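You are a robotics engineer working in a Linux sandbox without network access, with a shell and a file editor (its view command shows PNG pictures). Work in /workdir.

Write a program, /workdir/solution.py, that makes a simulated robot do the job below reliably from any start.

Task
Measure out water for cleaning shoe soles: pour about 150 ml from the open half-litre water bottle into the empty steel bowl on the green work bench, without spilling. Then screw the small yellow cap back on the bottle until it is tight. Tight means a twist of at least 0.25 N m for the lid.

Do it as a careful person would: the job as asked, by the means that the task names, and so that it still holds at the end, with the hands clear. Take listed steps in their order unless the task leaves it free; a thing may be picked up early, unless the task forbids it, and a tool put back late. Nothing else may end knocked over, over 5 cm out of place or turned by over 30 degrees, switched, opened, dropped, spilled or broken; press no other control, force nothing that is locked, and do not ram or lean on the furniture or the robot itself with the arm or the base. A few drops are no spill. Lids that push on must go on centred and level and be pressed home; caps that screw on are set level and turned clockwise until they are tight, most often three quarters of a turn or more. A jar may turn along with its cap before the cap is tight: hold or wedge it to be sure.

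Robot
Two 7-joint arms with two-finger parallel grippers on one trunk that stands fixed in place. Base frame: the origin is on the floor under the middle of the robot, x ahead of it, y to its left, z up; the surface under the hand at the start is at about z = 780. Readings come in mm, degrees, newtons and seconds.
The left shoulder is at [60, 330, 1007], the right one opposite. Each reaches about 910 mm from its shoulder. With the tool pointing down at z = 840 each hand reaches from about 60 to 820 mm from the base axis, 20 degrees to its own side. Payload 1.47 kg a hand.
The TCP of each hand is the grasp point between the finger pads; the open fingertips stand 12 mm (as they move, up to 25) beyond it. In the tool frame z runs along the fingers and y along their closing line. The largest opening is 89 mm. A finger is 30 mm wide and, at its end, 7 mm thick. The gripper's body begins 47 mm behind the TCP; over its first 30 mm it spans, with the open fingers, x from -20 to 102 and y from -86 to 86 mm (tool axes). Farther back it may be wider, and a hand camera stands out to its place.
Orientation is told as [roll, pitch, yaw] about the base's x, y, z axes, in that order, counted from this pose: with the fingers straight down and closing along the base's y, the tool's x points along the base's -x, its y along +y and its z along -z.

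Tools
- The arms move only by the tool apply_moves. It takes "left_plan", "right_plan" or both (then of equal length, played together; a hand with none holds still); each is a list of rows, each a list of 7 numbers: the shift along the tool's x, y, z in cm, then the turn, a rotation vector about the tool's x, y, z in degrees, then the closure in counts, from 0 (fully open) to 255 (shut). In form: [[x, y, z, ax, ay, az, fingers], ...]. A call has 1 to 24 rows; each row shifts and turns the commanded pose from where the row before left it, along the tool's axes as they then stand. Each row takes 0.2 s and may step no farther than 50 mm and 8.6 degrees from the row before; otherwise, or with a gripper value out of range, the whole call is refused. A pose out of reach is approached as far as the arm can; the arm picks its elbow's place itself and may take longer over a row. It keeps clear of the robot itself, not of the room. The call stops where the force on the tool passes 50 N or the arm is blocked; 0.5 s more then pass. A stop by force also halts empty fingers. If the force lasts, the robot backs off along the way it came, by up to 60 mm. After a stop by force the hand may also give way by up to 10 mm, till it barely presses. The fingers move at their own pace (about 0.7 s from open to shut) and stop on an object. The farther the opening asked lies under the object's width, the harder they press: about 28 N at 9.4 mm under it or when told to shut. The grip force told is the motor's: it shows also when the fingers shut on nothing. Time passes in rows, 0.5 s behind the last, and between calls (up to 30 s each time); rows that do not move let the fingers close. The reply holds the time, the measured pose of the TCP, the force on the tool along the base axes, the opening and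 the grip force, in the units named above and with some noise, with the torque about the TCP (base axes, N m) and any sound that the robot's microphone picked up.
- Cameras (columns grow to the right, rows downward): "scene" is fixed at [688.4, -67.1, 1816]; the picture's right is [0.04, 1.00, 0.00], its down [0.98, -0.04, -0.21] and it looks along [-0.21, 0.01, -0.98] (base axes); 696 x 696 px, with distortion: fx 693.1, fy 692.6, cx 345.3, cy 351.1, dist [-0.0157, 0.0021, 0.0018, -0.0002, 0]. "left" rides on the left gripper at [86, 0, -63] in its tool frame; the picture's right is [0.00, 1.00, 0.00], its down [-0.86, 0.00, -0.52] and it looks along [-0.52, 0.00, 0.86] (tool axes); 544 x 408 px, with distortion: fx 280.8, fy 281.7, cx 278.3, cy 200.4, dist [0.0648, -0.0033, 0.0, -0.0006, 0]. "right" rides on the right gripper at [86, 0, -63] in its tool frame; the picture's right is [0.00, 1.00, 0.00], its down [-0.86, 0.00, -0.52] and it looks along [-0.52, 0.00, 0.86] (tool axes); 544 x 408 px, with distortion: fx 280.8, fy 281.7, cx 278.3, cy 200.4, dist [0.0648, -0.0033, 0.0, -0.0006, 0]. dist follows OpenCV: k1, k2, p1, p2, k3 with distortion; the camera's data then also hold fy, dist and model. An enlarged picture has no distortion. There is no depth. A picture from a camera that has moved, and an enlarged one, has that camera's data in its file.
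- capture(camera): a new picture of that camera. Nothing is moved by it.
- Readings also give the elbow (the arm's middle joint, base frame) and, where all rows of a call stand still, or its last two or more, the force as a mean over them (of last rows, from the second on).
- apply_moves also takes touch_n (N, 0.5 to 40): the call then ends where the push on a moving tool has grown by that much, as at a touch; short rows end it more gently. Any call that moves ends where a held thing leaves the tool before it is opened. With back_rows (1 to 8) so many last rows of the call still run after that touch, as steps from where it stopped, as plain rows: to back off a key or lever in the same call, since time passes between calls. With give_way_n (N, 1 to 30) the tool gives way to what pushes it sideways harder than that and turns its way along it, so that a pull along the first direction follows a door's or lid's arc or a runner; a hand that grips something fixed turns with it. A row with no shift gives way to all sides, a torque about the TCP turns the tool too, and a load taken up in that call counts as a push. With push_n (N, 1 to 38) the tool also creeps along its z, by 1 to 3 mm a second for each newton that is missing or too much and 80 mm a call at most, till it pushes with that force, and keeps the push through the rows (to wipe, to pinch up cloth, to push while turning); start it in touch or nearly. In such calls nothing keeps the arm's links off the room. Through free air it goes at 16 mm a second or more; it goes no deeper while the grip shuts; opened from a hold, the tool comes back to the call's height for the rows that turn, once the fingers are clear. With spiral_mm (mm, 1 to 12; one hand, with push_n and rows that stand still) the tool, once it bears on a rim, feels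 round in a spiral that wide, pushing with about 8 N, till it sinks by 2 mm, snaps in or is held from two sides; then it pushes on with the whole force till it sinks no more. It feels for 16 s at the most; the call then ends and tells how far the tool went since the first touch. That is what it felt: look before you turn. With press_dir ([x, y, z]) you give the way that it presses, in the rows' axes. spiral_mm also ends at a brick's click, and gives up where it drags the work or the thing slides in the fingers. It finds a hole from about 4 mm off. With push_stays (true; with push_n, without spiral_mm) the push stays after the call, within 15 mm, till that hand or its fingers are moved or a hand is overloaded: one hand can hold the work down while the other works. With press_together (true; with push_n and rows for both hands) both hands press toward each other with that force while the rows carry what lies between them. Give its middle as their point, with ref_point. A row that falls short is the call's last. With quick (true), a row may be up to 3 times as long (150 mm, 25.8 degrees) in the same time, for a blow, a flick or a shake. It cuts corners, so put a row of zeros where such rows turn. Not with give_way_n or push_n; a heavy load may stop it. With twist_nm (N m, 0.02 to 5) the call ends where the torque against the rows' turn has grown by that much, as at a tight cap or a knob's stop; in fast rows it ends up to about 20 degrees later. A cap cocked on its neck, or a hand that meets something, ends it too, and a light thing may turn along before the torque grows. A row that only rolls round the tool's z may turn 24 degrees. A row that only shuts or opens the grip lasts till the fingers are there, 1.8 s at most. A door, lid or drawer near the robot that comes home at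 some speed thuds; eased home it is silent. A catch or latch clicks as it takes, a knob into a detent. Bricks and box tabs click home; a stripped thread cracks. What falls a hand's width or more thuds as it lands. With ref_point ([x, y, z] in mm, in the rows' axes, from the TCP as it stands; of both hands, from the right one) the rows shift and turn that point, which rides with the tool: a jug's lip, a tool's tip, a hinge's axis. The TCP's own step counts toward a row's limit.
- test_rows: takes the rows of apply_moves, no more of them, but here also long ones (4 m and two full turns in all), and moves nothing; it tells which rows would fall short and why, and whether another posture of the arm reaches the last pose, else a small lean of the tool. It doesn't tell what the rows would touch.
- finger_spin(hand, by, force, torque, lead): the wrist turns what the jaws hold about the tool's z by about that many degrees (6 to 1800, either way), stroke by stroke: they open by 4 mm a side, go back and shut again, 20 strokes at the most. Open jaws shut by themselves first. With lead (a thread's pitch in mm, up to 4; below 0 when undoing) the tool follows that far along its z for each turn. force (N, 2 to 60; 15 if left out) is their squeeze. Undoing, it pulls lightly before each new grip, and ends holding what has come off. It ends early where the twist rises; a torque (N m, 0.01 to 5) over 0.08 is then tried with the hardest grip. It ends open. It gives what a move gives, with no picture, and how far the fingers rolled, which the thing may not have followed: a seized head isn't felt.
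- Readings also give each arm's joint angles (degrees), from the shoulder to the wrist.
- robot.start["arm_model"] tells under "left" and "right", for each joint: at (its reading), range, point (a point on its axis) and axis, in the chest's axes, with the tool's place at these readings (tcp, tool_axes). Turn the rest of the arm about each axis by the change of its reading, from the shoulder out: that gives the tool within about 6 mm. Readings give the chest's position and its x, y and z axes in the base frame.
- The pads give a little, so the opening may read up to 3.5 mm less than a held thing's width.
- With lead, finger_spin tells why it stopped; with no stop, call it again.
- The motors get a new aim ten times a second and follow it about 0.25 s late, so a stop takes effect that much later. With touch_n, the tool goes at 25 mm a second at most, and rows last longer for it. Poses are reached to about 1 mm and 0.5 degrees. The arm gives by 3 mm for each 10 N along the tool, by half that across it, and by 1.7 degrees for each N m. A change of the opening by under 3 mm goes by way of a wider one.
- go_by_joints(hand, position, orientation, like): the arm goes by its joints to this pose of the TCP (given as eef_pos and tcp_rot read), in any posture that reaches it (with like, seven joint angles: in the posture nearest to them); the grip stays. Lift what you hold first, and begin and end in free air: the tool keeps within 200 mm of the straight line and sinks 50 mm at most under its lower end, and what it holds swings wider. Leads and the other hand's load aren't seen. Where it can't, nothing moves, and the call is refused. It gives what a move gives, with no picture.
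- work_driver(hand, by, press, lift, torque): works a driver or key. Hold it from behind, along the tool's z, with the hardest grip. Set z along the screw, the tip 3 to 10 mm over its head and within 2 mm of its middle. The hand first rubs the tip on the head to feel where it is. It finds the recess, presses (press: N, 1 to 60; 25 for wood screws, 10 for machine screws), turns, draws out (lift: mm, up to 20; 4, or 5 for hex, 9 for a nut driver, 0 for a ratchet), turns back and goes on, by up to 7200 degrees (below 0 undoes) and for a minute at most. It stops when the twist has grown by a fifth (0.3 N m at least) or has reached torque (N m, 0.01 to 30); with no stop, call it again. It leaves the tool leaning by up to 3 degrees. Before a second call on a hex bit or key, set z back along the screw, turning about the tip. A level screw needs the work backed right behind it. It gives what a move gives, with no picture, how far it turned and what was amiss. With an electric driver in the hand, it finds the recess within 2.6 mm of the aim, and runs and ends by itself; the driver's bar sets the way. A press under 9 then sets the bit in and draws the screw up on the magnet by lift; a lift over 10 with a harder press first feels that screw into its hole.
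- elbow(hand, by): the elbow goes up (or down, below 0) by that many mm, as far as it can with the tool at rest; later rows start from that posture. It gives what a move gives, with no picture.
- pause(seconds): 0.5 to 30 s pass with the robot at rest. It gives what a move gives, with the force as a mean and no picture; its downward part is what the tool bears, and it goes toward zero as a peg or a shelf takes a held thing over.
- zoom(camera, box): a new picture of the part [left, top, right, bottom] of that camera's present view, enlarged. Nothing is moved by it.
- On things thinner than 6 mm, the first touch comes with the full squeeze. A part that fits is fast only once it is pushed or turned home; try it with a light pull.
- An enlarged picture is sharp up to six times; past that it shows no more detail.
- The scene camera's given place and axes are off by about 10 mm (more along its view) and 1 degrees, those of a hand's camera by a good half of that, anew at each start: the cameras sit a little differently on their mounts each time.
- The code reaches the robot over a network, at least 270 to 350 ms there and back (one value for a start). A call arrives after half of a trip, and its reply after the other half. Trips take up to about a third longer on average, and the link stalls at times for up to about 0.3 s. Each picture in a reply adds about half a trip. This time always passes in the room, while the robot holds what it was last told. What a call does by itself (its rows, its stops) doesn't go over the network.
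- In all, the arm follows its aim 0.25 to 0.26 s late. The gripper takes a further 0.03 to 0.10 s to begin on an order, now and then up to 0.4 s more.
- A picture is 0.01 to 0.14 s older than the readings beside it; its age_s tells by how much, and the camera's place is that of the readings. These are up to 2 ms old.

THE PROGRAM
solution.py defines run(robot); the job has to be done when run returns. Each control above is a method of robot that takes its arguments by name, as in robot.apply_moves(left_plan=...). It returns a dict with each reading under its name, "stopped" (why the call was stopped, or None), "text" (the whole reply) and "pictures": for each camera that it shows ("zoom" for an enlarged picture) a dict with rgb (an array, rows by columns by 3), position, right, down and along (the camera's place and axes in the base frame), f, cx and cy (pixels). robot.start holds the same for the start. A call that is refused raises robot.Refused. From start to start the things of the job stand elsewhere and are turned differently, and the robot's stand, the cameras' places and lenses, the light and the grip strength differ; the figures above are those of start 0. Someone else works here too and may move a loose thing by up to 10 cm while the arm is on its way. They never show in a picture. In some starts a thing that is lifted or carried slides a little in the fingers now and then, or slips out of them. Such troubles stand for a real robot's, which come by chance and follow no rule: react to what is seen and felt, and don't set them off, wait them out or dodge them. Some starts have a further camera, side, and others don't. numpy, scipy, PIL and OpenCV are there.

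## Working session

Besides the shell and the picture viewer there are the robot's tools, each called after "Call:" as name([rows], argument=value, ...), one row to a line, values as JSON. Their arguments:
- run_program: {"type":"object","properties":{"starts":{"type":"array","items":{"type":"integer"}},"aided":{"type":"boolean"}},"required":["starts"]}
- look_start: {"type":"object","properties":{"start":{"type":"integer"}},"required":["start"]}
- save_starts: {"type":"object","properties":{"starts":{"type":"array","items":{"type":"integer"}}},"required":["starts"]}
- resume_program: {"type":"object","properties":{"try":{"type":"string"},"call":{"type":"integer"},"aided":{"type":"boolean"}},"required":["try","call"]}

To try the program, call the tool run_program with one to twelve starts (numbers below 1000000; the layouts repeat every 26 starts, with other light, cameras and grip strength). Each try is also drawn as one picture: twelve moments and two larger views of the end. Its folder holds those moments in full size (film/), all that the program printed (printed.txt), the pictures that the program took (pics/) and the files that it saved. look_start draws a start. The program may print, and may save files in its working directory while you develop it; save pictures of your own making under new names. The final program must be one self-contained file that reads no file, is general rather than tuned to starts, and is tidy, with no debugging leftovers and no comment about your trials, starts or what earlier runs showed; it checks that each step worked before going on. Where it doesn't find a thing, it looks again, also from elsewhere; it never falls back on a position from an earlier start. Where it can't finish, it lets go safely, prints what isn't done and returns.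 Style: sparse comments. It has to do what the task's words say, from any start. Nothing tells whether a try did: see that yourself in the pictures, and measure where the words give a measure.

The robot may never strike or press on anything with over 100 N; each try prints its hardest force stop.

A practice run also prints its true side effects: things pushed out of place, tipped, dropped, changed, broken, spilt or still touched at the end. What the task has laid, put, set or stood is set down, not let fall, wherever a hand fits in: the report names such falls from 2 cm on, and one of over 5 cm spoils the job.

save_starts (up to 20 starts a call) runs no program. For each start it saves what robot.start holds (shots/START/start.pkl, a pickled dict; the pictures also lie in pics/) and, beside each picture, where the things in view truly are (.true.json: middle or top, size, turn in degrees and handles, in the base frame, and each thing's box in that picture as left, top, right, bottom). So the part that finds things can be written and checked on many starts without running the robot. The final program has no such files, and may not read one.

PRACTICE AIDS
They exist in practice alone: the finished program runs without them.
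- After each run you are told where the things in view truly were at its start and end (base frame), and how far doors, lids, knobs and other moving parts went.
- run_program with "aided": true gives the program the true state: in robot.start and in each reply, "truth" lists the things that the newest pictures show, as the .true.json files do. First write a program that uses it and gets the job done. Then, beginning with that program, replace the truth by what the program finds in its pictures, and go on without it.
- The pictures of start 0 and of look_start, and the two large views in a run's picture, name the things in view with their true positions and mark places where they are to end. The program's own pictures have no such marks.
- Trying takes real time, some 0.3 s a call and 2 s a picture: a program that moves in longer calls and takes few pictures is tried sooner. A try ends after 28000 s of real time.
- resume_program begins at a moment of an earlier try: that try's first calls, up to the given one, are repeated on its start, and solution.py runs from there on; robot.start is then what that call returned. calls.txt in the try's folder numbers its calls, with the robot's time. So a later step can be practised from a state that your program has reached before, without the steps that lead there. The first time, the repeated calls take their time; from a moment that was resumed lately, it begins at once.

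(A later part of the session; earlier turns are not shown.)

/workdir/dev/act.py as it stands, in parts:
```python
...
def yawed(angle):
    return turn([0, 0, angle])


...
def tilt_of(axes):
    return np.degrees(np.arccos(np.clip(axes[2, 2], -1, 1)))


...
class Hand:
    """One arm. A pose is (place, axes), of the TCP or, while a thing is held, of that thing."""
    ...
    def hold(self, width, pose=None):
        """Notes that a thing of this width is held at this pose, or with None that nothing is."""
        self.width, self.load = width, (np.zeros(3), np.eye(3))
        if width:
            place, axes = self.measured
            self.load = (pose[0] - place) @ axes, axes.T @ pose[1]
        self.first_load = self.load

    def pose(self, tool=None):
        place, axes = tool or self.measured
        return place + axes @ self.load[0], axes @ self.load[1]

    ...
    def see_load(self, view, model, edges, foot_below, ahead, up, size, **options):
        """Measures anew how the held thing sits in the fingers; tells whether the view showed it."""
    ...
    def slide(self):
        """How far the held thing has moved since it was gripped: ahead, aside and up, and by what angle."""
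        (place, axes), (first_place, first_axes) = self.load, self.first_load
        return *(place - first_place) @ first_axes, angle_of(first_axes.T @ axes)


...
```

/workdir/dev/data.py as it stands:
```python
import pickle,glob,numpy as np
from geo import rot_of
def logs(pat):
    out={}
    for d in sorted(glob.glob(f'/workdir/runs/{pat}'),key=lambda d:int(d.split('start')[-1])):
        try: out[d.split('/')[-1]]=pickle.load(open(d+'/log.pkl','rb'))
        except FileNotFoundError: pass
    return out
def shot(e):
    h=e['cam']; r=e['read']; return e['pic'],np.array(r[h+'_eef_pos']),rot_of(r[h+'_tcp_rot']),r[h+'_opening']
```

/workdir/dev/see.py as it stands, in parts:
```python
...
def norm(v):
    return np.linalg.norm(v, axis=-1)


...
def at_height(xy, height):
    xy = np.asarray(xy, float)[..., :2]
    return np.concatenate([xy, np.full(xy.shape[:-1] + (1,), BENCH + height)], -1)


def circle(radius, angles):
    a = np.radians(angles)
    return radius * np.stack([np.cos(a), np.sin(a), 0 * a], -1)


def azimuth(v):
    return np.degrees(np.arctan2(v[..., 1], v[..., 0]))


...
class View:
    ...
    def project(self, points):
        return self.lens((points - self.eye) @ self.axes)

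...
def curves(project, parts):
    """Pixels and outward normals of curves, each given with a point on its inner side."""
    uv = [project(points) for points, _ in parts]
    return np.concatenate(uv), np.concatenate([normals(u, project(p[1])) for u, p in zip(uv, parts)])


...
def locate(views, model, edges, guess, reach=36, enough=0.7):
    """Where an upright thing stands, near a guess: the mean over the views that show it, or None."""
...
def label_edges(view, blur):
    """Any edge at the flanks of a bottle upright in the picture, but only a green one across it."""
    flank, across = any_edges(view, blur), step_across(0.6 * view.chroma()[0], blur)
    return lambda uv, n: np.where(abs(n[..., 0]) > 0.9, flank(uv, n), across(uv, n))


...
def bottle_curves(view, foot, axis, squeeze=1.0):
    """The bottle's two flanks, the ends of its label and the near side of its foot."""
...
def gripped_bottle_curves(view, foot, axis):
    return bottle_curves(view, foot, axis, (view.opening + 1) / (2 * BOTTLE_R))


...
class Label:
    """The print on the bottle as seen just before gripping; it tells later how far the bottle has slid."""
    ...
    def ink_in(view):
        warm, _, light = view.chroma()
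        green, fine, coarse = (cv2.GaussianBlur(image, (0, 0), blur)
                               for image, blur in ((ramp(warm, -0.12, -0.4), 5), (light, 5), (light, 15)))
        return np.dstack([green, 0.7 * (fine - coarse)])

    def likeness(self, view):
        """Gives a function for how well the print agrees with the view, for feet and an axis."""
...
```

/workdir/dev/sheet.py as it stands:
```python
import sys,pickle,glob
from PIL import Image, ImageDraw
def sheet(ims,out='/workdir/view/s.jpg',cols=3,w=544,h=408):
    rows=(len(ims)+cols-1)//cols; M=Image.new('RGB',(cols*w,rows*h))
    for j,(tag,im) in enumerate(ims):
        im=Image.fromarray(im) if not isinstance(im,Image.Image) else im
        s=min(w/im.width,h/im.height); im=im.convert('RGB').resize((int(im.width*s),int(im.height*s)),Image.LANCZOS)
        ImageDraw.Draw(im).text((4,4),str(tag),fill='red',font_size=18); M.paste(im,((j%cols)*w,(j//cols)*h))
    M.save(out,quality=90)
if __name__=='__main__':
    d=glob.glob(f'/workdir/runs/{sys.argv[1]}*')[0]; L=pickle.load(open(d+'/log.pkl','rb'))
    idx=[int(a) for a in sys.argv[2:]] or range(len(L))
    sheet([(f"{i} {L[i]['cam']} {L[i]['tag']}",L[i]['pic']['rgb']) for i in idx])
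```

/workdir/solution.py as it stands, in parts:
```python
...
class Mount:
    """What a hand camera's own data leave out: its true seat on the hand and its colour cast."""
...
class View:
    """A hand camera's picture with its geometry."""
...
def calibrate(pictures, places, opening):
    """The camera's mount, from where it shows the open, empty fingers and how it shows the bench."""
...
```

```bash
cd /workdir && cmp solution.py dev/solution_037.py && cat dev/ends.py && python3 dev/ends.py '037*' && ls runs/037_start138 runs/037_start141 && cat runs/037_start141/printed.txt
```

```text
import sys,glob; sys.path.insert(0,'/workdir/dev')
from sheet import sheet; from PIL import Image
ims=[]
for d in sorted(glob.glob('/workdir/runs/'+sys.argv[1]),key=lambda d:int(d.split('start')[1])):
    n=d.split('start')[1]; f=Image.open(d+'/film.png'); z=sorted(glob.glob(d+'/pics/*zoom*.png'))
    ims.append((n,f.crop((200,730,480,900))))
    if z: ims.append((n+' cap',Image.open(z[-1])))
sheet(ims,cols=6,w=260,h=180)
runs/037_start138:
calls.txt
film
film.png
pics
printed.txt
solution.py

runs/037_start141:
calls.txt
film
film.png
pics
printed.txt
solution.py
Poured 136 ml by weight.
The cap is screwed down tight.
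```

View /workdir/view/s.jpg

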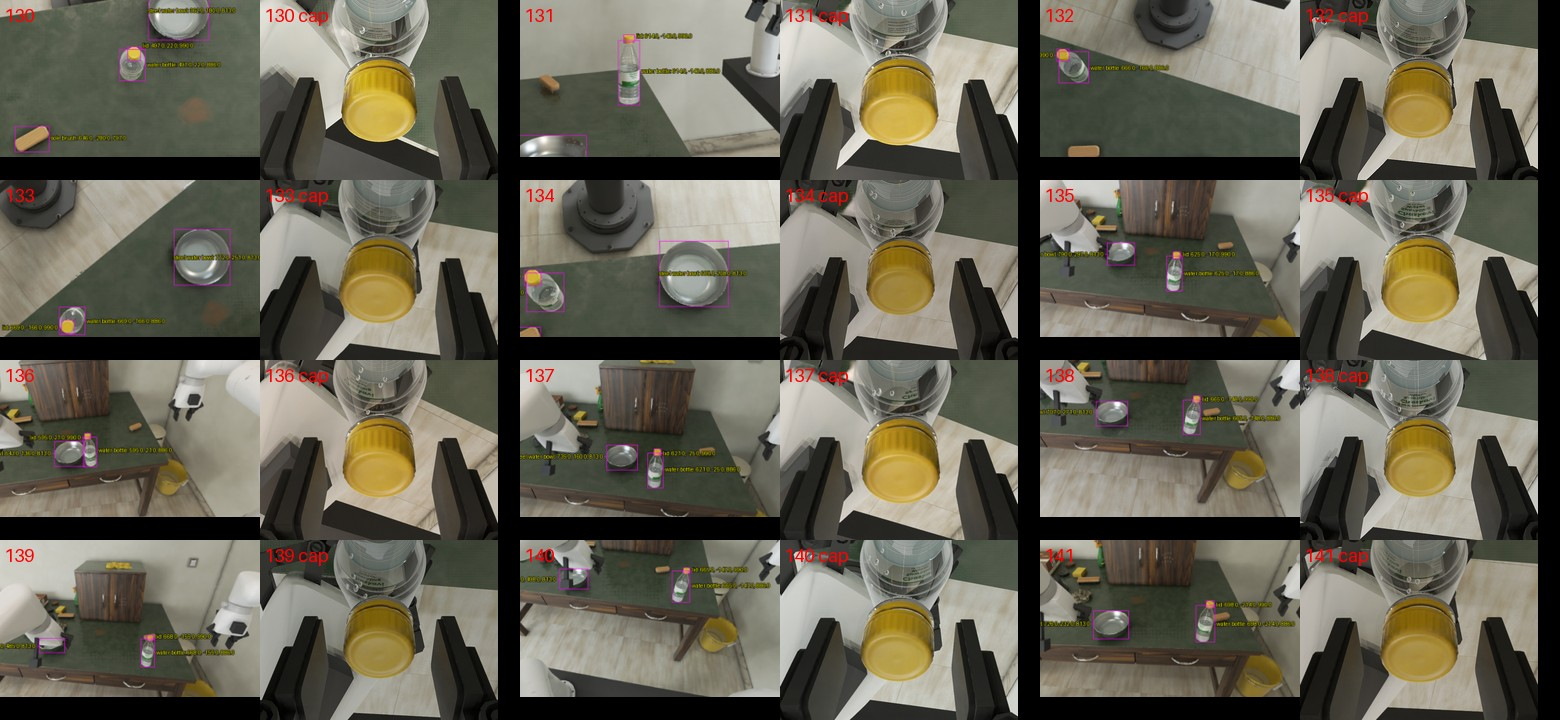

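```bash
cd /workdir; echo; for d in runs/034_*; do echo $d; grep -i -E "weigh|pour|surplus" $d/dbg.txt | cut -c1-170 | head -12; done
```

```text
runs/034_start104
107 weight 4.08 
140 pour 83.72 110.56 112.13 109.06 
167 pour 85.09 134.68 134.56 134.0 
194 pour 85.42 153.41 161.06 157.73 
231 weight 2.47 
runs/034_start105
88 weight 4.12 
120 pour 83.52 107.78 109.07 107.74 
148 pour 85.0 137.98 143.73 141.42 
175 pour 85.32 141.78 145.77 145.55 
212 weight 2.61 
runs/034_start113
85 weight 4.13 
118 pour 83.47 102.15 101.94 101.61 
146 pour 84.94 131.89 132.52 132.05 
173 pour 85.35 144.61 151.89 149.04 
210 weight 2.71 
runs/034_start114
83 weight 4.13 
115 pour 83.47 99.88 86.65 91.53 
143 pour 85.17 146.32 158.0 149.99 
180 weight 2.56 
runs/034_start115
82 weight 4.13 
115 pour 83.47 106.16 98.88 101.38 
142 pour 85.14 143.95 147.81 144.35 
179 weight 2.6 
runs/034_start121
88 weight 4.18 
123 pour 83.22 99.06 117.23 111.59 
151 pour 84.44 124.4 142.71 140.4 
179 pour 84.7 124.63 143.73 142.49 
217 weight 2.72 
runs/034_start122
147 weight 4.08 
181 pour 83.72 110.62 115.19 110.92 
208 pour 85.03 137.71 127.42 131.65 
236 pour 85.64 155.26 148.83 148.98 
273 weight 2.62 
runs/034_start125
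92 weight 4.1 
125 pour 83.62 110.27 94.8 99.36 
153 pour 85.41 142.19 139.65 136.3 
180 pour 85.7 156.73 161.06 156.97 
218 weight 2.54 
```

```bash
cd /workdir && cut -c1-170 runs/037_start138/calls.txt | sed -n 1,100p
```

```text
1 1.8 s apply_moves
2 2.1 s capture
3 5.8 s apply_moves
4 6.2 s capture
5 10.1 s apply_moves
6 10.5 s capture
7 13.0 s apply_moves
8 13.3 s capture
9 17.9 s go_by_joints
10 20.1 s apply_moves
11 20.4 s capture
12 24.2 s go_by_joints
13 24.6 s test_rows
14 28.0 s apply_moves
15 28.4 s capture
16 30.2 s apply_moves
17 30.6 s capture
18 32.5 s apply_moves
19 32.9 s capture
20 35.5 s apply_moves
21 35.9 s capture
22 38.1 s apply_moves
23 38.5 s test_rows
24 40.1 s apply_moves
25 40.4 s capture
26 46.9 s apply_moves
27 47.2 s capture
28 52.2 s apply_moves
29 52.5 s capture
30 53.1 s capture
31 53.7 s test_rows
32 57.0 s apply_moves
33 57.4 s capture
34 60.0 s apply_moves
35 60.4 s capture
36 63.8 s apply_moves
37 64.4 s capture
38 68.8 s apply_moves
39 73.8 s apply_moves
40 79.1 s apply_moves
41 80.4 s apply_moves
42 82.4 s apply_moves
43 82.8 s capture
44 84.2 s apply_moves
45 86.2 s apply_moves
46 87.8 s apply_moves
47 88.2 s capture
48 90.9 s apply_moves
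49 91.3 s capture
50 93.2 s capture
51 93.8 s test_rows
52 124.7 s pause
53 125.0 s capture
54 129.7 s apply_moves
55 130.1 s capture
56 134.9 s apply_moves
57 135.3 s capture
58 137.1 s capture
59 142.6 s apply_moves
60 147.4 s pause
61 158.3 s pause
62 158.6 s capture
63 160.6 s capture
64 162.4 s apply_moves
65 167.3 s pause
66 186.1 s pause
67 186.6 s capture
68 188.4 s capture
69 189.7 s apply_moves
70 194.6 s pause
71 213.4 s pause
72 213.8 s capture
73 218.0 s apply_moves
74 223.3 s apply_moves
75 223.6 s capture
76 251.1 s pause
77 251.5 s capture
78 256.3 s apply_moves
79 256.7 s capture
80 258.9 s apply_moves
81 259.3 s capture
82 262.7 s apply_moves
83 263.1 s capture
84 265.7 s apply_moves
85 269.9 s apply_moves
86 271.2 s apply_moves
87 272.2 s apply_moves
88 272.6 s capture
89 274.8 s apply_moves
90 276.8 s apply_moves
91 278.6 s go_by_joints
92 279.1 s test_rows
93 279.4 s test_rows
94 279.9 s test_rows
95 280.3 s test_rows
96 280.7 s test_rows
97 284.2 s apply_moves
98 286.2 s apply_moves
99 286.6 s capture
100 288.9 s apply_moves
```

```bash
cd /workdir && ls runs/037_start138/pics | grep png | tr '\n' ' ' | cut -c1-1500; echo; cat dev/sheet.py; cat dev/dbg.py | head -150
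```

```text
000_left.png 000_right.png 000_scene.png 000_side.png 002_left.png 005_left.png 007_left.png 010_right.png 014_right.png 019_left.png 021_left.png 023_left.png 026_left.png 030_left.png 033_left.png 036_right.png 037_right.png 040_left.png 043_right.png 046_left.png 054_left.png 059_left.png 062_left.png 063_right.png 067_left.png 069_left.png 072_left.png 073_right.png 079_left.png 080_right.png 086_left.png 087_right.png 092_left.png 095_left.png 098_left.png 100_right.png 102_left.png 104_left.png 110_left.png 122_right.png 124_right.png 126_right.png 135_right.png 142_right.png 144_right.png 146_right.png 155_left.png 157_left.png 160_left.png 162_left.png 168_left.png 172_zoom.png 174_zoom.png 183_zoom.png 

import sys,pickle,glob
from PIL import Image, ImageDraw
def sheet(ims,out='/workdir/view/s.jpg',cols=3,w=544,h=408):
    rows=(len(ims)+cols-1)//cols; M=Image.new('RGB',(cols*w,rows*h))
    for j,(tag,im) in enumerate(ims):
        im=Image.fromarray(im) if not isinstance(im,Image.Image) else im
        s=min(w/im.width,h/im.height); im=im.convert('RGB').resize((int(im.width*s),int(im.height*s)),Image.LANCZOS)
        ImageDraw.Draw(im).text((4,4),str(tag),fill='red',font_size=18); M.paste(im,((j%cols)*w,(j//cols)*h))
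    M.save(out,quality=90)
if __name__=='__main__':
    d=glob.glob(f'/workdir/runs/{sys.argv[1]}*')[0]; L=pickle.load(open(d+'/log.pkl','rb'))
    idx=[int(a) for a in sys.argv[2:]] or range(len(L))
    sheet([(f"{i} {L[i]['cam']} {L[i]['tag']}",L[i]['pic']['rgb']) for i in idx])


# ---- debugging harness (not in the final build)
import pickle, traceback
np.set_printoptions(precision=1, suppress=True, linewidth=200)
TRUTH, SHOTS, CLOCK = {}, [], [0]
def note(*a):
    a = [round(float(x), 2) if isinstance(x, (float, np.floating)) else x for x in a]
    with open("dbg.txt", "a") as f: print(f"{CLOCK[0]:.0f}", *a, DBG if DBG else "", file=f)
    DBG.clear()
def truth(name):
    t = TRUTH.get(name); return t and (t["centre"], t.get("foot_top_z"), t["yaw"], t["tilt"])
def err(xy, name):
    if xy is None or name not in TRUTH: return xy
    return xy[:2] - TRUTH[name]["centre"][:2]
def err3(p, name): return p - TRUTH[name]["centre"] if name in TRUTH else p
def extra(r): return {k[:40]: (v[:110] if isinstance(v, str) else v) for k, v in r.items() if not any(k.endswith(x) for x in ('eef_pos','tcp_rot','wrist_force','wrist_torque','opening','finger_force','angles','elbow','position','axes','truth','text','pictures','time_s','tilt')) and v is not None and 'allow' not in k and 'mean' not in k and not k.startswith('stopped ')}
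def keep(hand, picture):
    import inspect
    tag = inspect.stack()[2].function
    e = dict(tag=tag, cam=hand.name, pic=picture, truth=dict(TRUTH), mount=vars(hand.mount).copy(), opening=hand.opening, load=hand.load, width=hand.width, t=CLOCK[0], q=hand.reply[hand.name + "_joint angles"])
    with open("shots.pkl", "ab") as f: pickle.dump(e, f)
    return View(picture, hand.mount, hand.opening)
SEAT_ERROR = []
def EXPERIMENT(job): pass
def draw_map(job, view):
    im = np.nan_to_num(sample(view.rgb, view.project(at_height(GRID, 0)))).clip(0, 255); B = job.bench
    im[B.clutter] = im[B.clutter] * .4 + [150, 0, 0]; im[(B.margin > 0) & (B.margin < 5)] = [0, 255, 255]
    for p, rr in ((job.bottle, 32), (job.bowl, 86), (job.cap, 16)): im[abs(norm(GRID - p) - rr) < 2.5] = [0, 0, 255]
    cv2.imwrite(f"map_{CLOCK[0]:03.0f}.png", im.astype(np.uint8)[::-1, ::-1, ::-1])
class Spy:
    def __init__(s, r): s.r = r; s.start = r.start; s.Refused = r.Refused; s.see(r.start)
    def see(s, r):
        for t in r.get("truth", []): TRUTH[t["name"]] = t
        CLOCK[0] = r.get("time_s", CLOCK[0]); return r
    def __getattr__(s, n):
        def call(**k):
            r = s.see(getattr(s.r, n)(**k))
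            with open("trace.txt", "a") as f:
                if "left_eef_pos" in r:
                    print(f"{CLOCK[0]:.0f}", n[:5], "".join(a[0] for a in k if a.endswith("plan")), *[x for h in ("left", "right") for x in (h[0].upper(), np.round(r[h + "_eef_pos"]).astype(int), np.array(r[h + "_wrist_force"]), r[h + "_opening"])],
                          {a: b for a, b in r.items() if "sound" in a or "heard" in a or "micro" in a} or "", file=f)
                elif r.get("truth"): print(f"{CLOCK[0]:.0f}", "    ", [(t["name"][-6:], t["centre"], t["tilt"]) for t in r["truth"] if t["name"] in ("water bottle", "lid")], file=f)
            return r
        return call
_run = run
def run(robot):
    try: _run(Spy(robot))
    except Exception:
        note(traceback.format_exc()); print(traceback.format_exc()[-400:])
def FLIP_TEST(n=1):
    global shows_hollow
    real, flip, done = shows_hollow, Job.flip_cap, []
    shows_hollow = lambda v, c: real(v, c) or len(done) < n
    Job.flip_cap = lambda self, h: (flip(self, h), done.append(1))
    Job.pour = lambda self: None
def GRIP_TEST(cases):
    def run(self):
        hand = self.right; self.point_down(); hand.closure = AJAR
        hand.go([620, -230, 1050]); hand.look()
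        for lean, fwd, low in cases:
            cap = np.array(truth("lid")[0][:2]); way = azimuth(cap - hand.shoulder)
            place, axes = self.cap_grasp(at_height(cap, 0), way, lean); place = place + circle(fwd, way) - low * UP
            hand.closure = AJAR
            hand.go(place + 60 * UP, axes); hand.go(place, axes, mm=8); hand.grip(SHUT); out = [hand.opening, hand.reply["right_wrist_force"][2]]
            for h in (0, 15, 60, 20, 60, 20, 60, 5):
                hand.go(place + h * UP, axes, mm=25); hand.look_at_fingertips(); t = truth("lid")
                out.append((np.round((np.array(t[0]) - hand.measured[0]) @ hand.measured[1]).astype(int)[[0, 2]].tolist(), t[3], hand.opening))
                if hand.opening < 25: break
            note(lean, fwd, low, *out)
            hand.grip(AJAR); hand.go(place + 60 * UP, axes); hand.look()
    Job.run = run; Job.let_go = lambda s: None
def SIDE_TEST(yaws):
    """stands the cap on its side several times, turned by these angles, and lets the program recover"""
    Job.pour = lambda self: None
    def experiment(job):
        if not yaws: return
        yaw = yaws.pop(0); hand = job.right; job.way_to_cap = lambda f=Job.way_to_cap: (f(job)[0] + yaw, f(job)[1])
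        job.upturned = True; job.leave_bottle(job.left); job.put_cap_down(); job.point_down(); h = job.flipping_heading(job.cap); job.upturned = False
        job.take_cap(h, FLIPPING_LEAN); p, a = hand.pose(); hand.hold(hand.width, (p + CAP_H / 2 * UP, a))
        hand.go(at_height(job.cap, 40), yawed(h) @ turn([0, 90, 0])); job.lay_cap(CAP_R)
        note("stood", h, hand.look() and truth("lid")); hand.grip(AJAR); hand.try_go(hand.measured[0] + 60 * UP); hand.try_go(*job.cap_grasp(at_height(job.cap, 90), h, 0))
        raise Setback("test")
    globals()["EXPERIMENT"] = experiment
def MOVED_TEST(d):
    """pretends that the three things were moved after they were seen"""
    survey, fetch = Job.survey, Job.get_cap; d = np.array(d, float); done = []
    def s(self):
        survey(self); self.bottle = self.bottle + d; self.bowl = self.bowl + [-d[1], d[0]]
    def g(self):
        if not done: done.append(1); self.cap = self.cap + [d[1], -d[0]]
        return fetch(self)
    Job.survey, Job.get_cap = s, g
def DROP_TEST(which):
    """lets the bottle go at the start of these move_bottle calls (upright ones only)"""
    move, n = Job.move_bottle, [0]
    def m(self, hand, place, axes):
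        if tilt_of(hand.pose()[1]) < 10 and tilt_of(axes) < 10:
            n[0] += 1
            if n[0] in which: note("DROP"); hand.closure = OPEN
        return move(self, hand, place, axes)
    Job.move_bottle = m
def CARRY_TEST(n=6):
    """turns the cap upside down once, then carries it about with the plain grip"""
    global shows_hollow
    real, flip, done = shows_hollow, Job.flip_cap, []
    shows_hollow = lambda v, c: real(v, c) or not done
    Job.pour = lambda self: None
    def f(self, h):
        flip(self, h)
        if done: return
        done.append(1); hand = self.right; self.upturned = True
        for i in range(n):
            self.cap = self.search(find_cap, "cap", self.cap); self.point_down()
            way = azimuth(self.cap - hand.shoulder)
            try:
                ok = self.take_cap(way, (18, 6, 30)[i % 3]); note("CARRY", ok, hand.opening)
                if not ok: continue
                home = self.cap
                for d in ((20, 90), (0, -60), (0, 0)):
                    self.pass_cap(home + d, way + d[1] / 5); hand.look_at_fingertips(); t = truth("lid")
                    note("  at", (np.array(t[0]) - hand.measured[0]) @ hand.measured[1], t[3], hand.opening)
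                self.lay_cap(0)
            except Setback as s: note("LOST", s)
            self.raise_right()
    Job.flip_cap = f
def STALL_TEST():
    """one stall while tipped, one on the way to capping; the cap is first taken as if it lay far off"""
    move, done = Job.move_bottle, set()
    def m(self, hand, place, axes):
        key = "tipped" if tilt_of(axes) > 50 else "capping" if self.right.width else None
        move(self, hand, place, axes)
        if key and key not in done: done.add(key); note("STALL", key); raise Setback("test stall " + key)
    Job.move_bottle = m
    way = Job.way_to_cap
    def w(self):
        h, lean = way(self)
        if "far" not in done: done.add("far"); return h, 45
        return h, lean
    Job.way_to_cap = w
    put = Job.put_cap_down
    def p(self): put(self); note("PUT", self.cap, look_up(self.bench.margin, self.cap), norm(self.cap - self.right.shoulder))
    Job.put_cap_down = p
```

```bash
cd /workdir && python3 - <<'E'
import sys,json; sys.path.insert(0,'dev')
from sheet import sheet; from PIL import Image
d='runs/037_start138/pics/'
n=['026_left','030_left','033_left','036_right','040_left','043_right','046_left','054_left','059_left']
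ims=[]
for a in n:
    j=json.load(open(d+a+'.json')); print(a,{k:j[k] for k in j if k in('position','along','time_s')})
    ims.append((a,Image.open(d+a+'.png')))
sheet(ims,cols=3,w=480,h=360)
E
grep -n "dbg$" dev/act.py | cut -c1-190
```

```text
026_left {'position': [611.6, -23.5, 825.6], 'along': [0.9244, -0.3658, 0.1078]}
030_left {'position': [611.2, -23.5, 838.4], 'along': [0.9244, -0.3661, 0.1077]}
033_left {'position': [626.1, 35.6, 839.6], 'along': [0.9945, 0.0196, 0.1031]}
036_right {'position': [465.3, 44.2, 1486.5], 'along': [0.2871, 0.2611, -0.9216]}
040_left {'position': [640.5, 71.2, 840.2], 'along': [0.968, 0.2285, 0.1033]}
043_right {'position': [468.2, 55.7, 1486.0], 'along': [0.2844, 0.2645, -0.9215]}
046_left {'position': [660.5, 107.6, 840.7], 'along': [0.8952, 0.4339, 0.1017]}
054_left {'position': [660.5, 107.8, 827.6], 'along': [0.895, 0.4344, 0.1023]}
059_left {'position': [658.3, 107.7, 839.4], 'along': [0.8944, 0.4341, 0.108]}
73:        self.reply = reply  # dbg
109:        if not exact and 'force on the tool changed' not in str(reply['stopped']): note("off", self.name, self.measured[0] - tool[0], extra(reply))  # dbg
177:        return keep(self, self.robot.capture(camera=self.name)["pictures"][self.name])  # dbg
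184:        return keep(self, reply["pictures"]["zoom"])  # dbg
243:            note("mount", hand.mount.shift, hand.mount.offset, share)  # dbg
251:        note("survey", err(self.bottle, "water bottle"), err(self.bowl, "steel water bowl"), err(self.cap, "lid"))  # dbg
258:        draw_map(self, views[-1])  # dbg
306:        note("search", name, place, err(place, dict(cap="lid", bowl="steel water bowl", bottle="water bottle")[name]))  # dbg
380:            note("close_in", back, err(seen, "water bottle"))  # dbg
467:        note("see_bottle", self.firm, np.array(hand.slide()), err3(hand.pose()[0] + 9.5 * hand.pose()[1][:, 2], "water bottle"), tilt_of(hand.pose()[1]), (truth("water bottle") or [0])[-
498:        note("carry", start, place, lifts.max() + CLEARANCE, corner - (start[:2] + place) / 2, lifts)  # dbg
518:        note("set_down", hand.pose()[0][2] - BENCH - GRASP_H, err(self.bottle, "water bottle"))  # dbg
558:                note("stance", *stance, costs[i], costs.min())  # dbg
565:        note("bowl", err(seen, "steel water bowl"), err(self.bowl, "steel water bowl"))  # dbg
576:                note("weight", weight)  # dbg
600:            note("pour", tilt, by_tilt, weighed, self.poured)  # dbg
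625:                if SKIP_POUR: self.move_bottle(hand, middle, self.tipped(tip, heading, 60)); self.bowl_stays(); self.set_upright(hand); return  # dbg
717:            note("cap", height, heading, lean, err(seen, "lid"), seen is not None and shows_hollow(view, seen), truth("lid"))  # dbg
789:        note("on side", hand.measured[0], hand.look() and truth("lid"))  # dbg
792:        note("swung", hand.measured[0], hand.look() and truth("lid"))  # dbg
796:        note("flipped", hand.measured[0], hand.look() and truth("lid"))  # dbg
809:            note("topple", hand.opening, err(self.cap, "lid"), truth("lid"))  # dbg
819:        note("toppled", hand.look() and truth("lid"))  # dbg
845:        note("see_cap", seen, np.array(self.right.slide()), err3(self.right.pose()[0] + 6.5 * UP, "lid"))  # dbg
855:            note("neck", err(seen, "water bottle"), self.bottle - neck)  # dbg
857:        neck = neck + (SEAT_ERROR.pop(0) if SEAT_ERROR else 0)  # dbg
860:        note("seat", touched, self.cap_depth(), truth("lid"))  # dbg
863:            note("spiral", self.cap_depth(), truth("lid"), truth("water bottle"), extra(hand.reply))  # dbg
875:        note("gap", None if collar is None or top is None else norm(top - collar), truth("lid"))  # dbg
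889:            note("spin", turned, twist, truth("lid"), truth("water bottle"))  # dbg
954:                    EXPERIMENT(self)  # dbg
```

View /workdir/view/s.jpg

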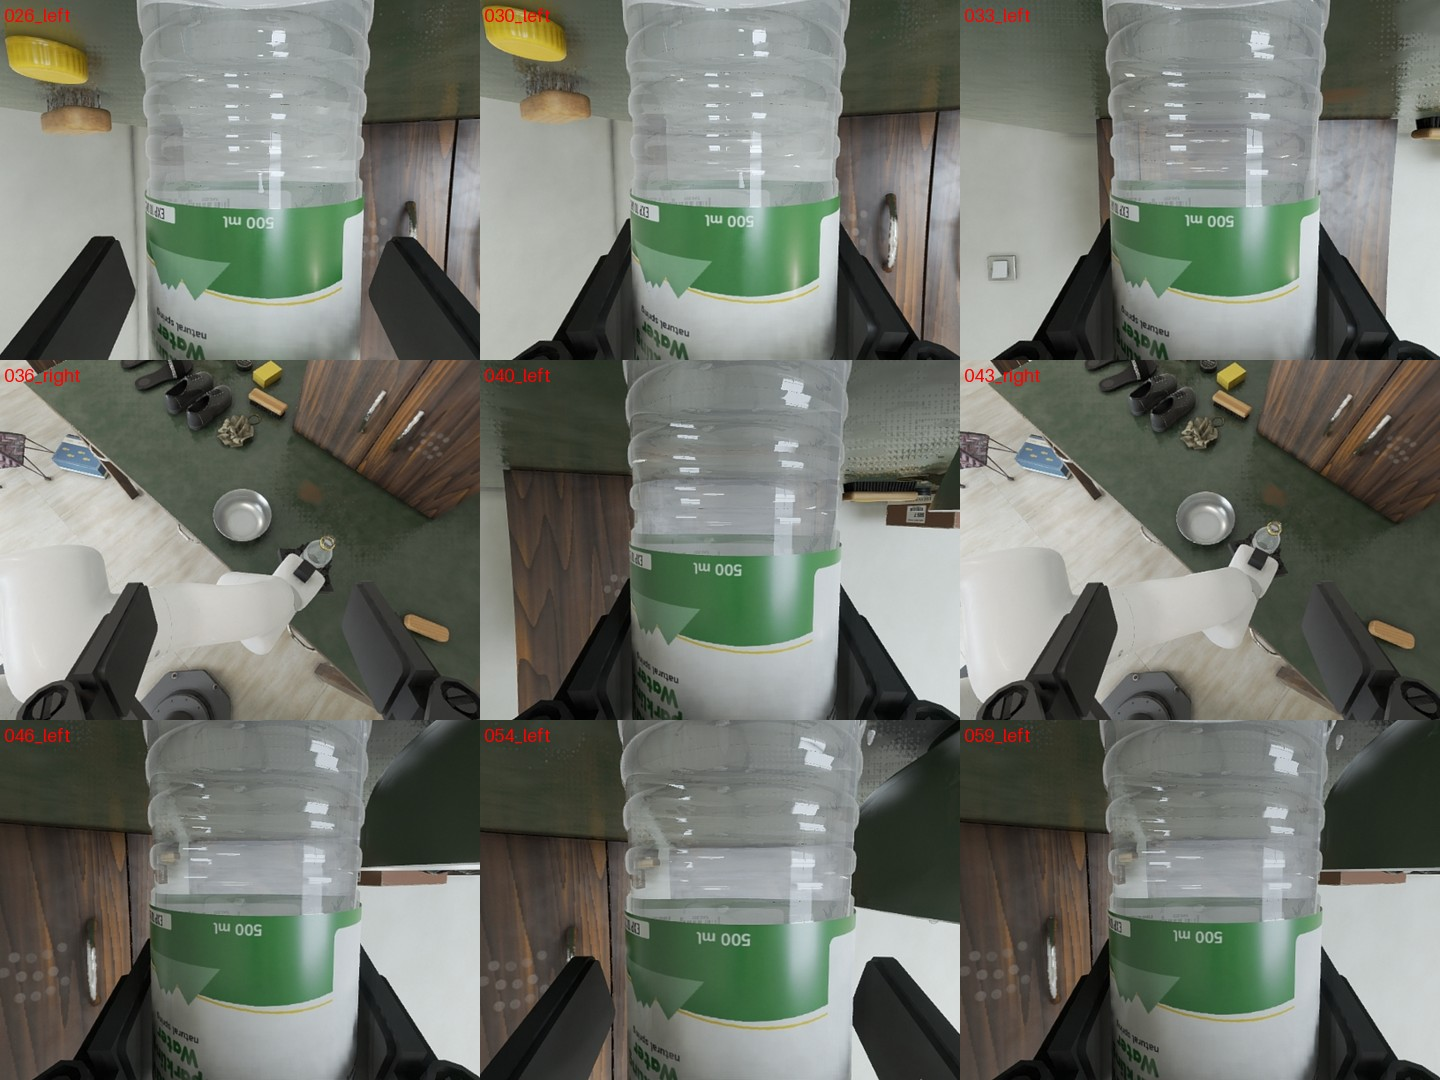

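```bash
cd /workdir && cat runs/037_start138/pics/046_left.json | head -c 700; echo; cat dev/load.py; cat > dev/replay.py <<'E'
import sys,json,glob; sys.path.insert(0,'/workdir')
import numpy as np; from PIL import Image
import solution as S
np.set_printoptions(precision=1,suppress=True,linewidth=200)
def pic(run,name):
    d=f'/workdir/runs/{run}/pics/{name}'; j=json.load(open(d+'.json'))
    p={k:(np.array(v) if isinstance(v,list) else v) for k,v in j.items()}; p['rgb']=np.array(Image.open(d+'.png').convert('RGB')); return p
E
python3 - <<'E'
import sys; sys.path.insert(0,'/workdir/dev')
from replay import *
r='037_start138'
ps=[pic(r,n) for n in ('000_left','002_left','005_left','007_left')]
print({k:v for k,v in ps[0].items() if k!='rgb'})
for k in (2,3,4):
    places=[S.View(p,S.Mount(),88.7).tcp for p in ps[:k]]
    m,share=S.calibrate(ps[:k],places,88.7); print(k,m.shift,m.tilt,m.gain,share)
E
```

```text
{"position": [660.5, 107.6, 840.7], "right": [-0.4367, 0.8996, 0.0058], "down": [-0.0891, -0.0497, 0.9948], "along": [0.8952, 0.4339, 0.1017], "f": 280.8, "cx": 278.3, "cy": 200.4, "fy": 281.7, "dist": [0.0648, -0.0033, 0.0, -0.0006, 0], "model": "radial", "age_s": 0.032}
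import sys,os,pickle; sys.path.insert(0,'/workdir/dev')
from data import *; from layouts import LAY
import see; from see import *
np.set_printoptions(precision=2,suppress=True,linewidth=200)
def load8(fresh=False):
    L=logs('008_*'); out={}
    f='/tmp/mounts8.pkl'; M=pickle.load(open(f,'rb')) if os.path.exists(f) and not fresh else {}
    for k,l in L.items():
        n=int(k.split('start')[1]); V={}
        for cam in('left','right'):
            es=[e for e in l if e['cam']==cam]
            if (n,cam) not in M:
                c=[e for e in es if e['tag'] in('start','s1')]
                M[n,cam]=calibrate([e['pic'] for e in c],[shot(e)[1] for e in c],88.7)
            for e in es: V[e['tag'],cam]=View(e['pic'],M[n,cam][0],88.7)
        out[n]=V
    pickle.dump(M,open(f,'wb'))
    return out,M
import glob
def shots(run,tag=None):
    out=[]
    for d in sorted(glob.glob(f'/workdir/runs/{run}')):
        if not os.path.exists(d+'/shots.pkl'): continue
        with open(d+'/shots.pkl','rb') as f:
            while True:
                try: e=pickle.load(f)
                except EOFError: break
                if tag and e['tag'] not in tag.split(): continue
                m=Mount(); m.__dict__.update(e['mount']); e['v']=View(e['pic'],m,e['opening']); e['run']=d.split('/')[-1]; out.append(e)
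    return out
def draw(v,parts=None,S=1,pad=None,col=(255,0,0)):
    im=v.rgb.clip(0,255).astype(np.uint8); lo=np.zeros(2,int)
    uv=curves(v.project,parts)[0] if parts else np.zeros((0,2))
    if pad: lo=np.maximum(uv.min(0)-pad,0).astype(int); hi=(uv.max(0)+pad).astype(int); im=im[lo[1]:hi[1],lo[0]:hi[0]]
    im=cv2.resize(im,None,fx=S,fy=S,interpolation=cv2.INTER_CUBIC)
    for u in uv: cv2.circle(im,tuple(((u-lo+.5)*S).astype(int)),2,col,-1)
    return im
def tc(e,name): return np.array(e['truth'][name]['centre'],float)
{'position': array([ 291.2,  107.3, 1272.9]), 'right': array([0., 1., 0.]), 'down': array([ 0.9, -0. ,  0.5]), 'along': array([ 0.5, -0. , -0.9]), 'f': 280.8, 'cx': 278.3, 'cy': 200.4, 'fy': 281.7, 'dist': array([ 0.1, -0. ,  0. , -0. ,  0. ]), 'model': 'radial', 'age_s': 0.038}
2 [-2.3  3.2 16.7] [ 0. -0. -0.] [1.1 1.  1. ] 0.7619047619047619
3 [-2.3  3.2 16.7] [ 0. -0. -0.] [1. 1. 1.] 0.7619047619047619
4 [-2.3  3.2 16.7] [ 0. -0. -0.] [1.1 1.  1. ] 0.8253968253968254
```

```bash
cd /workdir && cat > /tmp/r138.py <<'E'
import sys; sys.path.insert(0,'/workdir/dev')
from replay import *
import cv2
from sheet import sheet
r='037_start138'
ps=[pic(r,n) for n in ('000_left','002_left','005_left','007_left')]
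places=[S.View(p,S.Mount(),88.7).tcp for p in ps]
m,share=S.calibrate(ps,places,88.7)
def draw(v,parts,col=(255,0,0)):
    im=v.rgb.clip(0,255).astype(np.uint8).copy()
    for u in S.curves(v.project,parts)[0]: cv2.circle(im,tuple((u+.5).astype(int)),2,col,-1)
    return im
ims=[]
v=S.View(pic(r,'026_left'),m,88.7); v.clear[:]=1
print('tcp',v.tcp)
b=S.locate([v],S.bottle_curves,S.any_edges,v.tcp[:2]+2*v.tool[:2,2],12,0.42); print(b)
ims.append(('026',draw(v,S.bottle_curves(v,S.at_height(b,0),S.UP))))
lab=S.Label(v,S.at_height(b,0))
h=S.Hand.__new__(S.Hand); h.measured=(v.tcp+2*0*v.tool[:,2],v.tool); h.hold(60.3,(S.at_height(b,S.GRASP_H),S.yawed(S.azimuth(v.tool[:,2]))))
print('load',h.load[0])
for n in ('030_left','033_left','040_left','046_left'):
    v=S.View(pic(r,n),m,60.3)
    seen=h.see_load(v,S.gripped_bottle_curves,S.label_edges,S.GRASP_H,np.arange(-9,25,1.5),np.arange(-62,12,2),0.55,tilts=range(-36,37,4),likeness=lab.likeness(v))
    p,a=h.pose(); print(n,seen,np.array(h.slide()),p,S.tilt_of(a))
    ims.append((n,draw(v,S.gripped_bottle_curves(v,p-S.GRASP_H*a[:,2],a[:,2]))))
v=S.View(pic(r,'054_left'),m,88.7); v.clear[:]=1
print('tcp',v.tcp)
b=S.locate([v],S.bottle_curves,S.any_edges,v.tcp[:2]+4*v.tool[:2,2],12,0.42); print(b)
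ims.append(('054',draw(v,S.bottle_curves(v,S.at_height(b,0),S.UP))))
sheet(ims,cols=3,w=480,h=360)
E
python3 /tmp/r138.py
```

```text
tcp [698.6 -58.  877.3]
[701.5 -59.1]
load [-1.1  0.   3. ]
030_left True [-1.4  0.1 -1.1  0.2] [699.9 -58.5 888.7] 0.0
033_left True [-1.6  0.1 -1.1  0.3] [721.4  37.6 889.5] 0.0
040_left True [ -0.1   0.4 -57.9   2. ] [734.4  93.8 833.3] 1.7018032232366878
046_left True [  0.2   0.4 -57.9   1.9] [747.5 150.2 833.6] 1.459728903345844
tcp [744.9 148.8 878.8]
[744.2 149.9]
```

View /workdir/view/s.jpg

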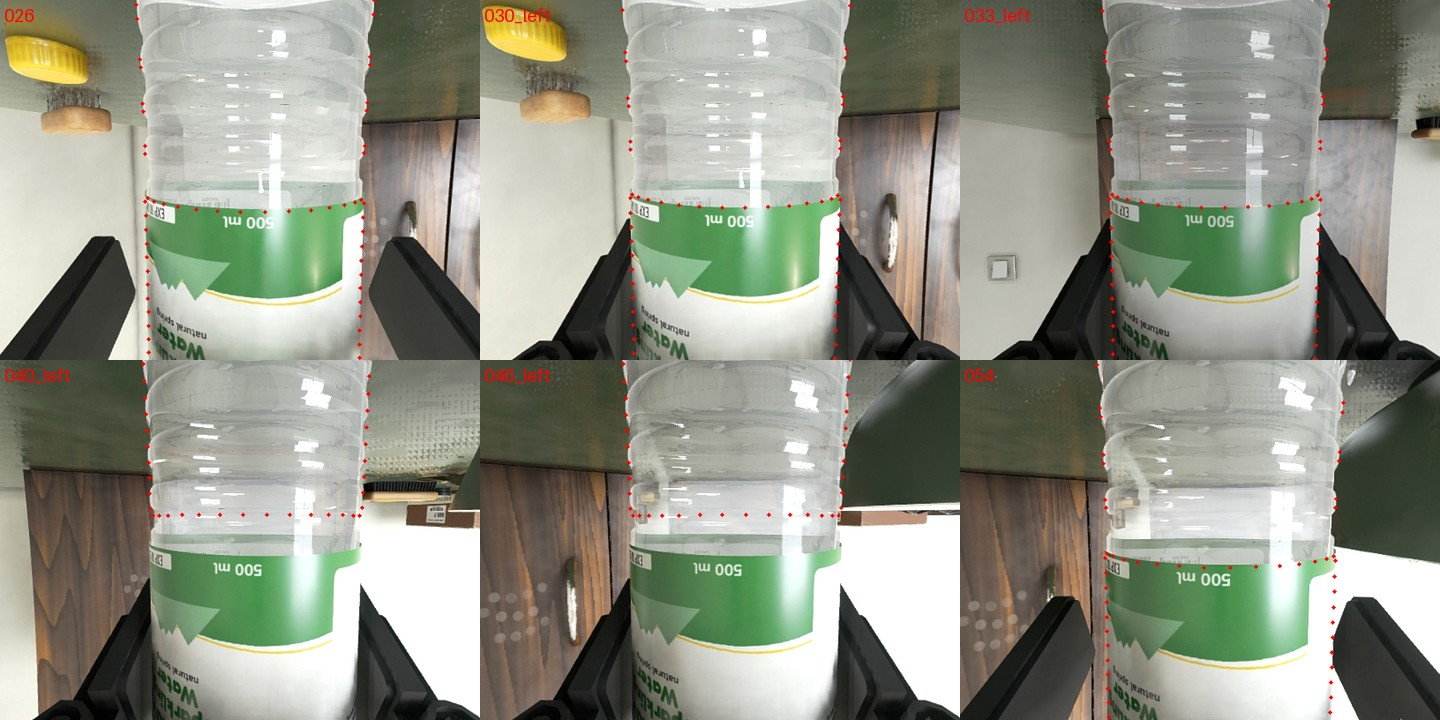

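```bash
cd /workdir && cat >> /tmp/r138.py <<'E'
print(len(lab.points), lab.ink.mean(0), (lab.ink**2).mean(0))
np.set_printoptions(precision=2)
ims=[]
for n in ('033_left','040_left','046_left'):
    v=S.View(pic(r,n),m,60.3); v.clear[:]=1
    place,axes=v.tcp+v.tool@h.first_load[0], v.tool@h.first_load[1]
    foot=place-97*axes[:,2]; ups=np.arange(-62,12,4.)
    sh=ups[:,None]*axes[:,2]
    print(n,'like',lab.likeness(v)(foot+sh,axes[:,2]))
    blur=max(1,0.55*v.focal[0]/S.norm(foot-v.eye)); rough=S.label_edges(v,1.5*blur)
    parts=S.gripped_bottle_curves(v,foot,axes[:,2]); uv=v.project(np.concatenate([p[0] for p in parts])+sh[:,None])
    print('   edge',np.tanh(4*np.nan_to_num(rough(uv,S.curves(v.project,parts)[1]))).mean(1))
    ink=lab.ink_in(v); ims+= [(n,(ink[...,0]*255).astype(np.uint8)),(n,(128+ink[...,1]*400).clip(0,255).astype(np.uint8))]
v=S.View(pic(r,'026_left'),m,88.7); ink=lab.ink_in(v); ims+= [('026',(ink[...,0]*255).astype(np.uint8)),('026',(128+ink[...,1]*400).clip(0,255).astype(np.uint8))]
sheet(ims,cols=4,w=360,h=270)
E
python3 /tmp/r138.py | tail -14; cat dev/t_range.py; cat dev/t_label.py | head -60
```

```text
load [-1.1  0.   3. ]
030_left True [-1.4  0.1 -1.1  0.2] [699.9 -58.5 888.7] 0.0
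033_left True [-1.6  0.1 -1.1  0.3] [721.4  37.6 889.5] 0.0
040_left True [ -0.1   0.4 -57.9   2. ] [734.4  93.8 833.3] 1.7018032232366878
046_left True [  0.2   0.4 -57.9   1.9] [747.5 150.2 833.6] 1.459728903345844
tcp [744.9 148.8 878.8]
[744.2 149.9]
170 [0.3 0. ] [0.2 0. ]
033_left like [-0.2  -0.19 -0.37 -0.65 -1.06 -1.39 -1.55 -1.58 -1.7  -2.01 -2.32 -2.45 -2.27 -1.72 -0.99 -0.36 -0.51 -1.12 -1.53]
   edge [0.16 0.18 0.18 0.2  0.21 0.2  0.21 0.24 0.28 0.27 0.29 0.29 0.33 0.34 0.34 0.35 0.36 0.36 0.32]
040_left like [-0.21 -0.2  -0.37 -0.66 -1.07 -1.39 -1.57 -1.61 -1.81 -2.12 -2.45 -2.36 -1.87 -1.29 -0.7  -0.37 -1.01 -1.34 -1.58]
   edge [0.18 0.19 0.2  0.2  0.22 0.2  0.19 0.25 0.25 0.25 0.29 0.31 0.29 0.33 0.31 0.31 0.35 0.36 0.33]
046_left like [-0.21 -0.2  -0.37 -0.65 -1.06 -1.39 -1.56 -1.57 -1.73 -2.01 -2.33 -2.26 -1.79 -1.23 -0.68 -0.39 -1.01 -1.36 -1.59]
   edge [0.18 0.2  0.21 0.22 0.23 0.21 0.2  0.26 0.25 0.26 0.29 0.31 0.29 0.33 0.31 0.3  0.35 0.35 0.32]
import sys,glob,types,time; sys.path[:0]=['/workdir','/workdir/dev']
import numpy as np, pickle, solution as S
from multiprocessing import Pool
def shots(p):
    with open(p,'rb') as f:
        while True:
            try: yield pickle.load(f)
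            except EOFError: return
def view(e):
    m=S.Mount(); vars(m).update(e['mount']); return S.View(e['pic'],m,e['opening'])
def one(d):
    out=[]; label=None
    for e in shots(d+'/shots.pkl'):
        if e['cam']!='left': continue
        if e['tag']=='close_in': c=e; label=None
        if e['tag']=='see_bottle':
            if label is None:
                v=view(c); v.clear[:]=1; first=e['load']; label=S.Label(v,S.at_height(v.tcp+v.tool@first[0],0))
            r=[]
            for lo in (-44,-62):
                h=S.Hand.__new__(S.Hand); h.first_load=h.load=first; v=view(e)
                ok=h.see_load(v,S.gripped_bottle_curves,S.label_edges,S.GRASP_H,np.arange(-9,25,1.5),np.arange(lo,12,2),0.55,tilts=range(-36,37,4),likeness=label.likeness(v))
                p,a=h.pose(); t=e['truth']['water bottle']
                r.append((ok,round(h.slide()[2]),round(float((p+9.5*a[:,2]-t['centre'])@a[:,2]),1),round(S.tilt_of(a)-t['tilt'],1)))
            out.append((d[5:],round(e['t']),*r))
    return out
if __name__=='__main__':
    ds=[d for p in sys.argv[1:] for d in sorted(glob.glob('runs/'+p))]
    R=[r for o in Pool(4).map(one,ds) for r in o]
    print(len(R),'max err',[max(abs(r[i][2]) for r in R) for i in (2,3)])
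    for r in R:
        if abs(r[2][1]-r[3][1])>2 or abs(r[3][2])>4 or not r[3][0]: print(r)
import sys; sys.path.insert(0,'/workdir/dev')
from load import *
import time
np.set_printoptions(precision=1)

E=[]
for d in sorted(glob.glob('/workdir/runs/'+sys.argv[1])):
  lab=None
  for e in shots(d.split('/')[-1],'see_bottle close_in'):
    v=e['v']; v.clear[:]=1; t=e['truth']['water bottle']
    ax=v.tool@np.array([-np.cos(np.radians(25)),0,-np.sin(np.radians(25))]); fw=np.cross(v.tool[:,1],ax); fw*=np.sign(fw@v.tool[:,2]); A=np.array([fw,np.cross(ax,fw),ax]).T
    if e['tag']=='close_in':
        lab=None
        if np.linalg.norm(v.tcp[:2]-t['centre'][:2])<12:
            s=locate([v],bottle_curves,any_edges,np.array(t['centre'][:2]),12,.55)
            if s is not None: lab=Label(v,at_height(s,0))
        continue
    if lab is None: continue
    t0=time.time()
    sh=(np.arange(-40,12,2)[:,None,None]*ax+np.arange(-9,25,1.5)[:,None]*fw).reshape(-1,3)
    foot,axis,s=fit_model(v,gripped_bottle_curves,label_edges,v.tcp-97*ax,ax,np.concatenate([sh+d*v.tool[:,1] for d in(-.7,0,.7)]),np.arange(-36,37,4),(3,3,3,3),.55,lab.likeness(v))
    c=foot+106.5*axis; mis=-lab.likeness(v)(foot[None],axis)[0]/12
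    er=(c-t['centre'])@np.array([ax,fw]).T; tl=np.degrees(np.arccos(min(1,axis[2])))
    E.append([*er,tl-t['tilt'],s,mis*100,time.time()-t0])
    if abs(er[0])>3 or abs(er[1])>5 or abs(tl-t['tilt'])>3 or s<.45 or mis>.03: print(e['run'],e['t'],'err',er,'tilt',round(tl,1),t['tilt'],round(s,2),round(mis,3))
E=np.array(E); print(len(E),E.mean(0).round(2).tolist(),E.std(0).round(2).tolist(),abs(E).max(0).round(2).tolist())
```

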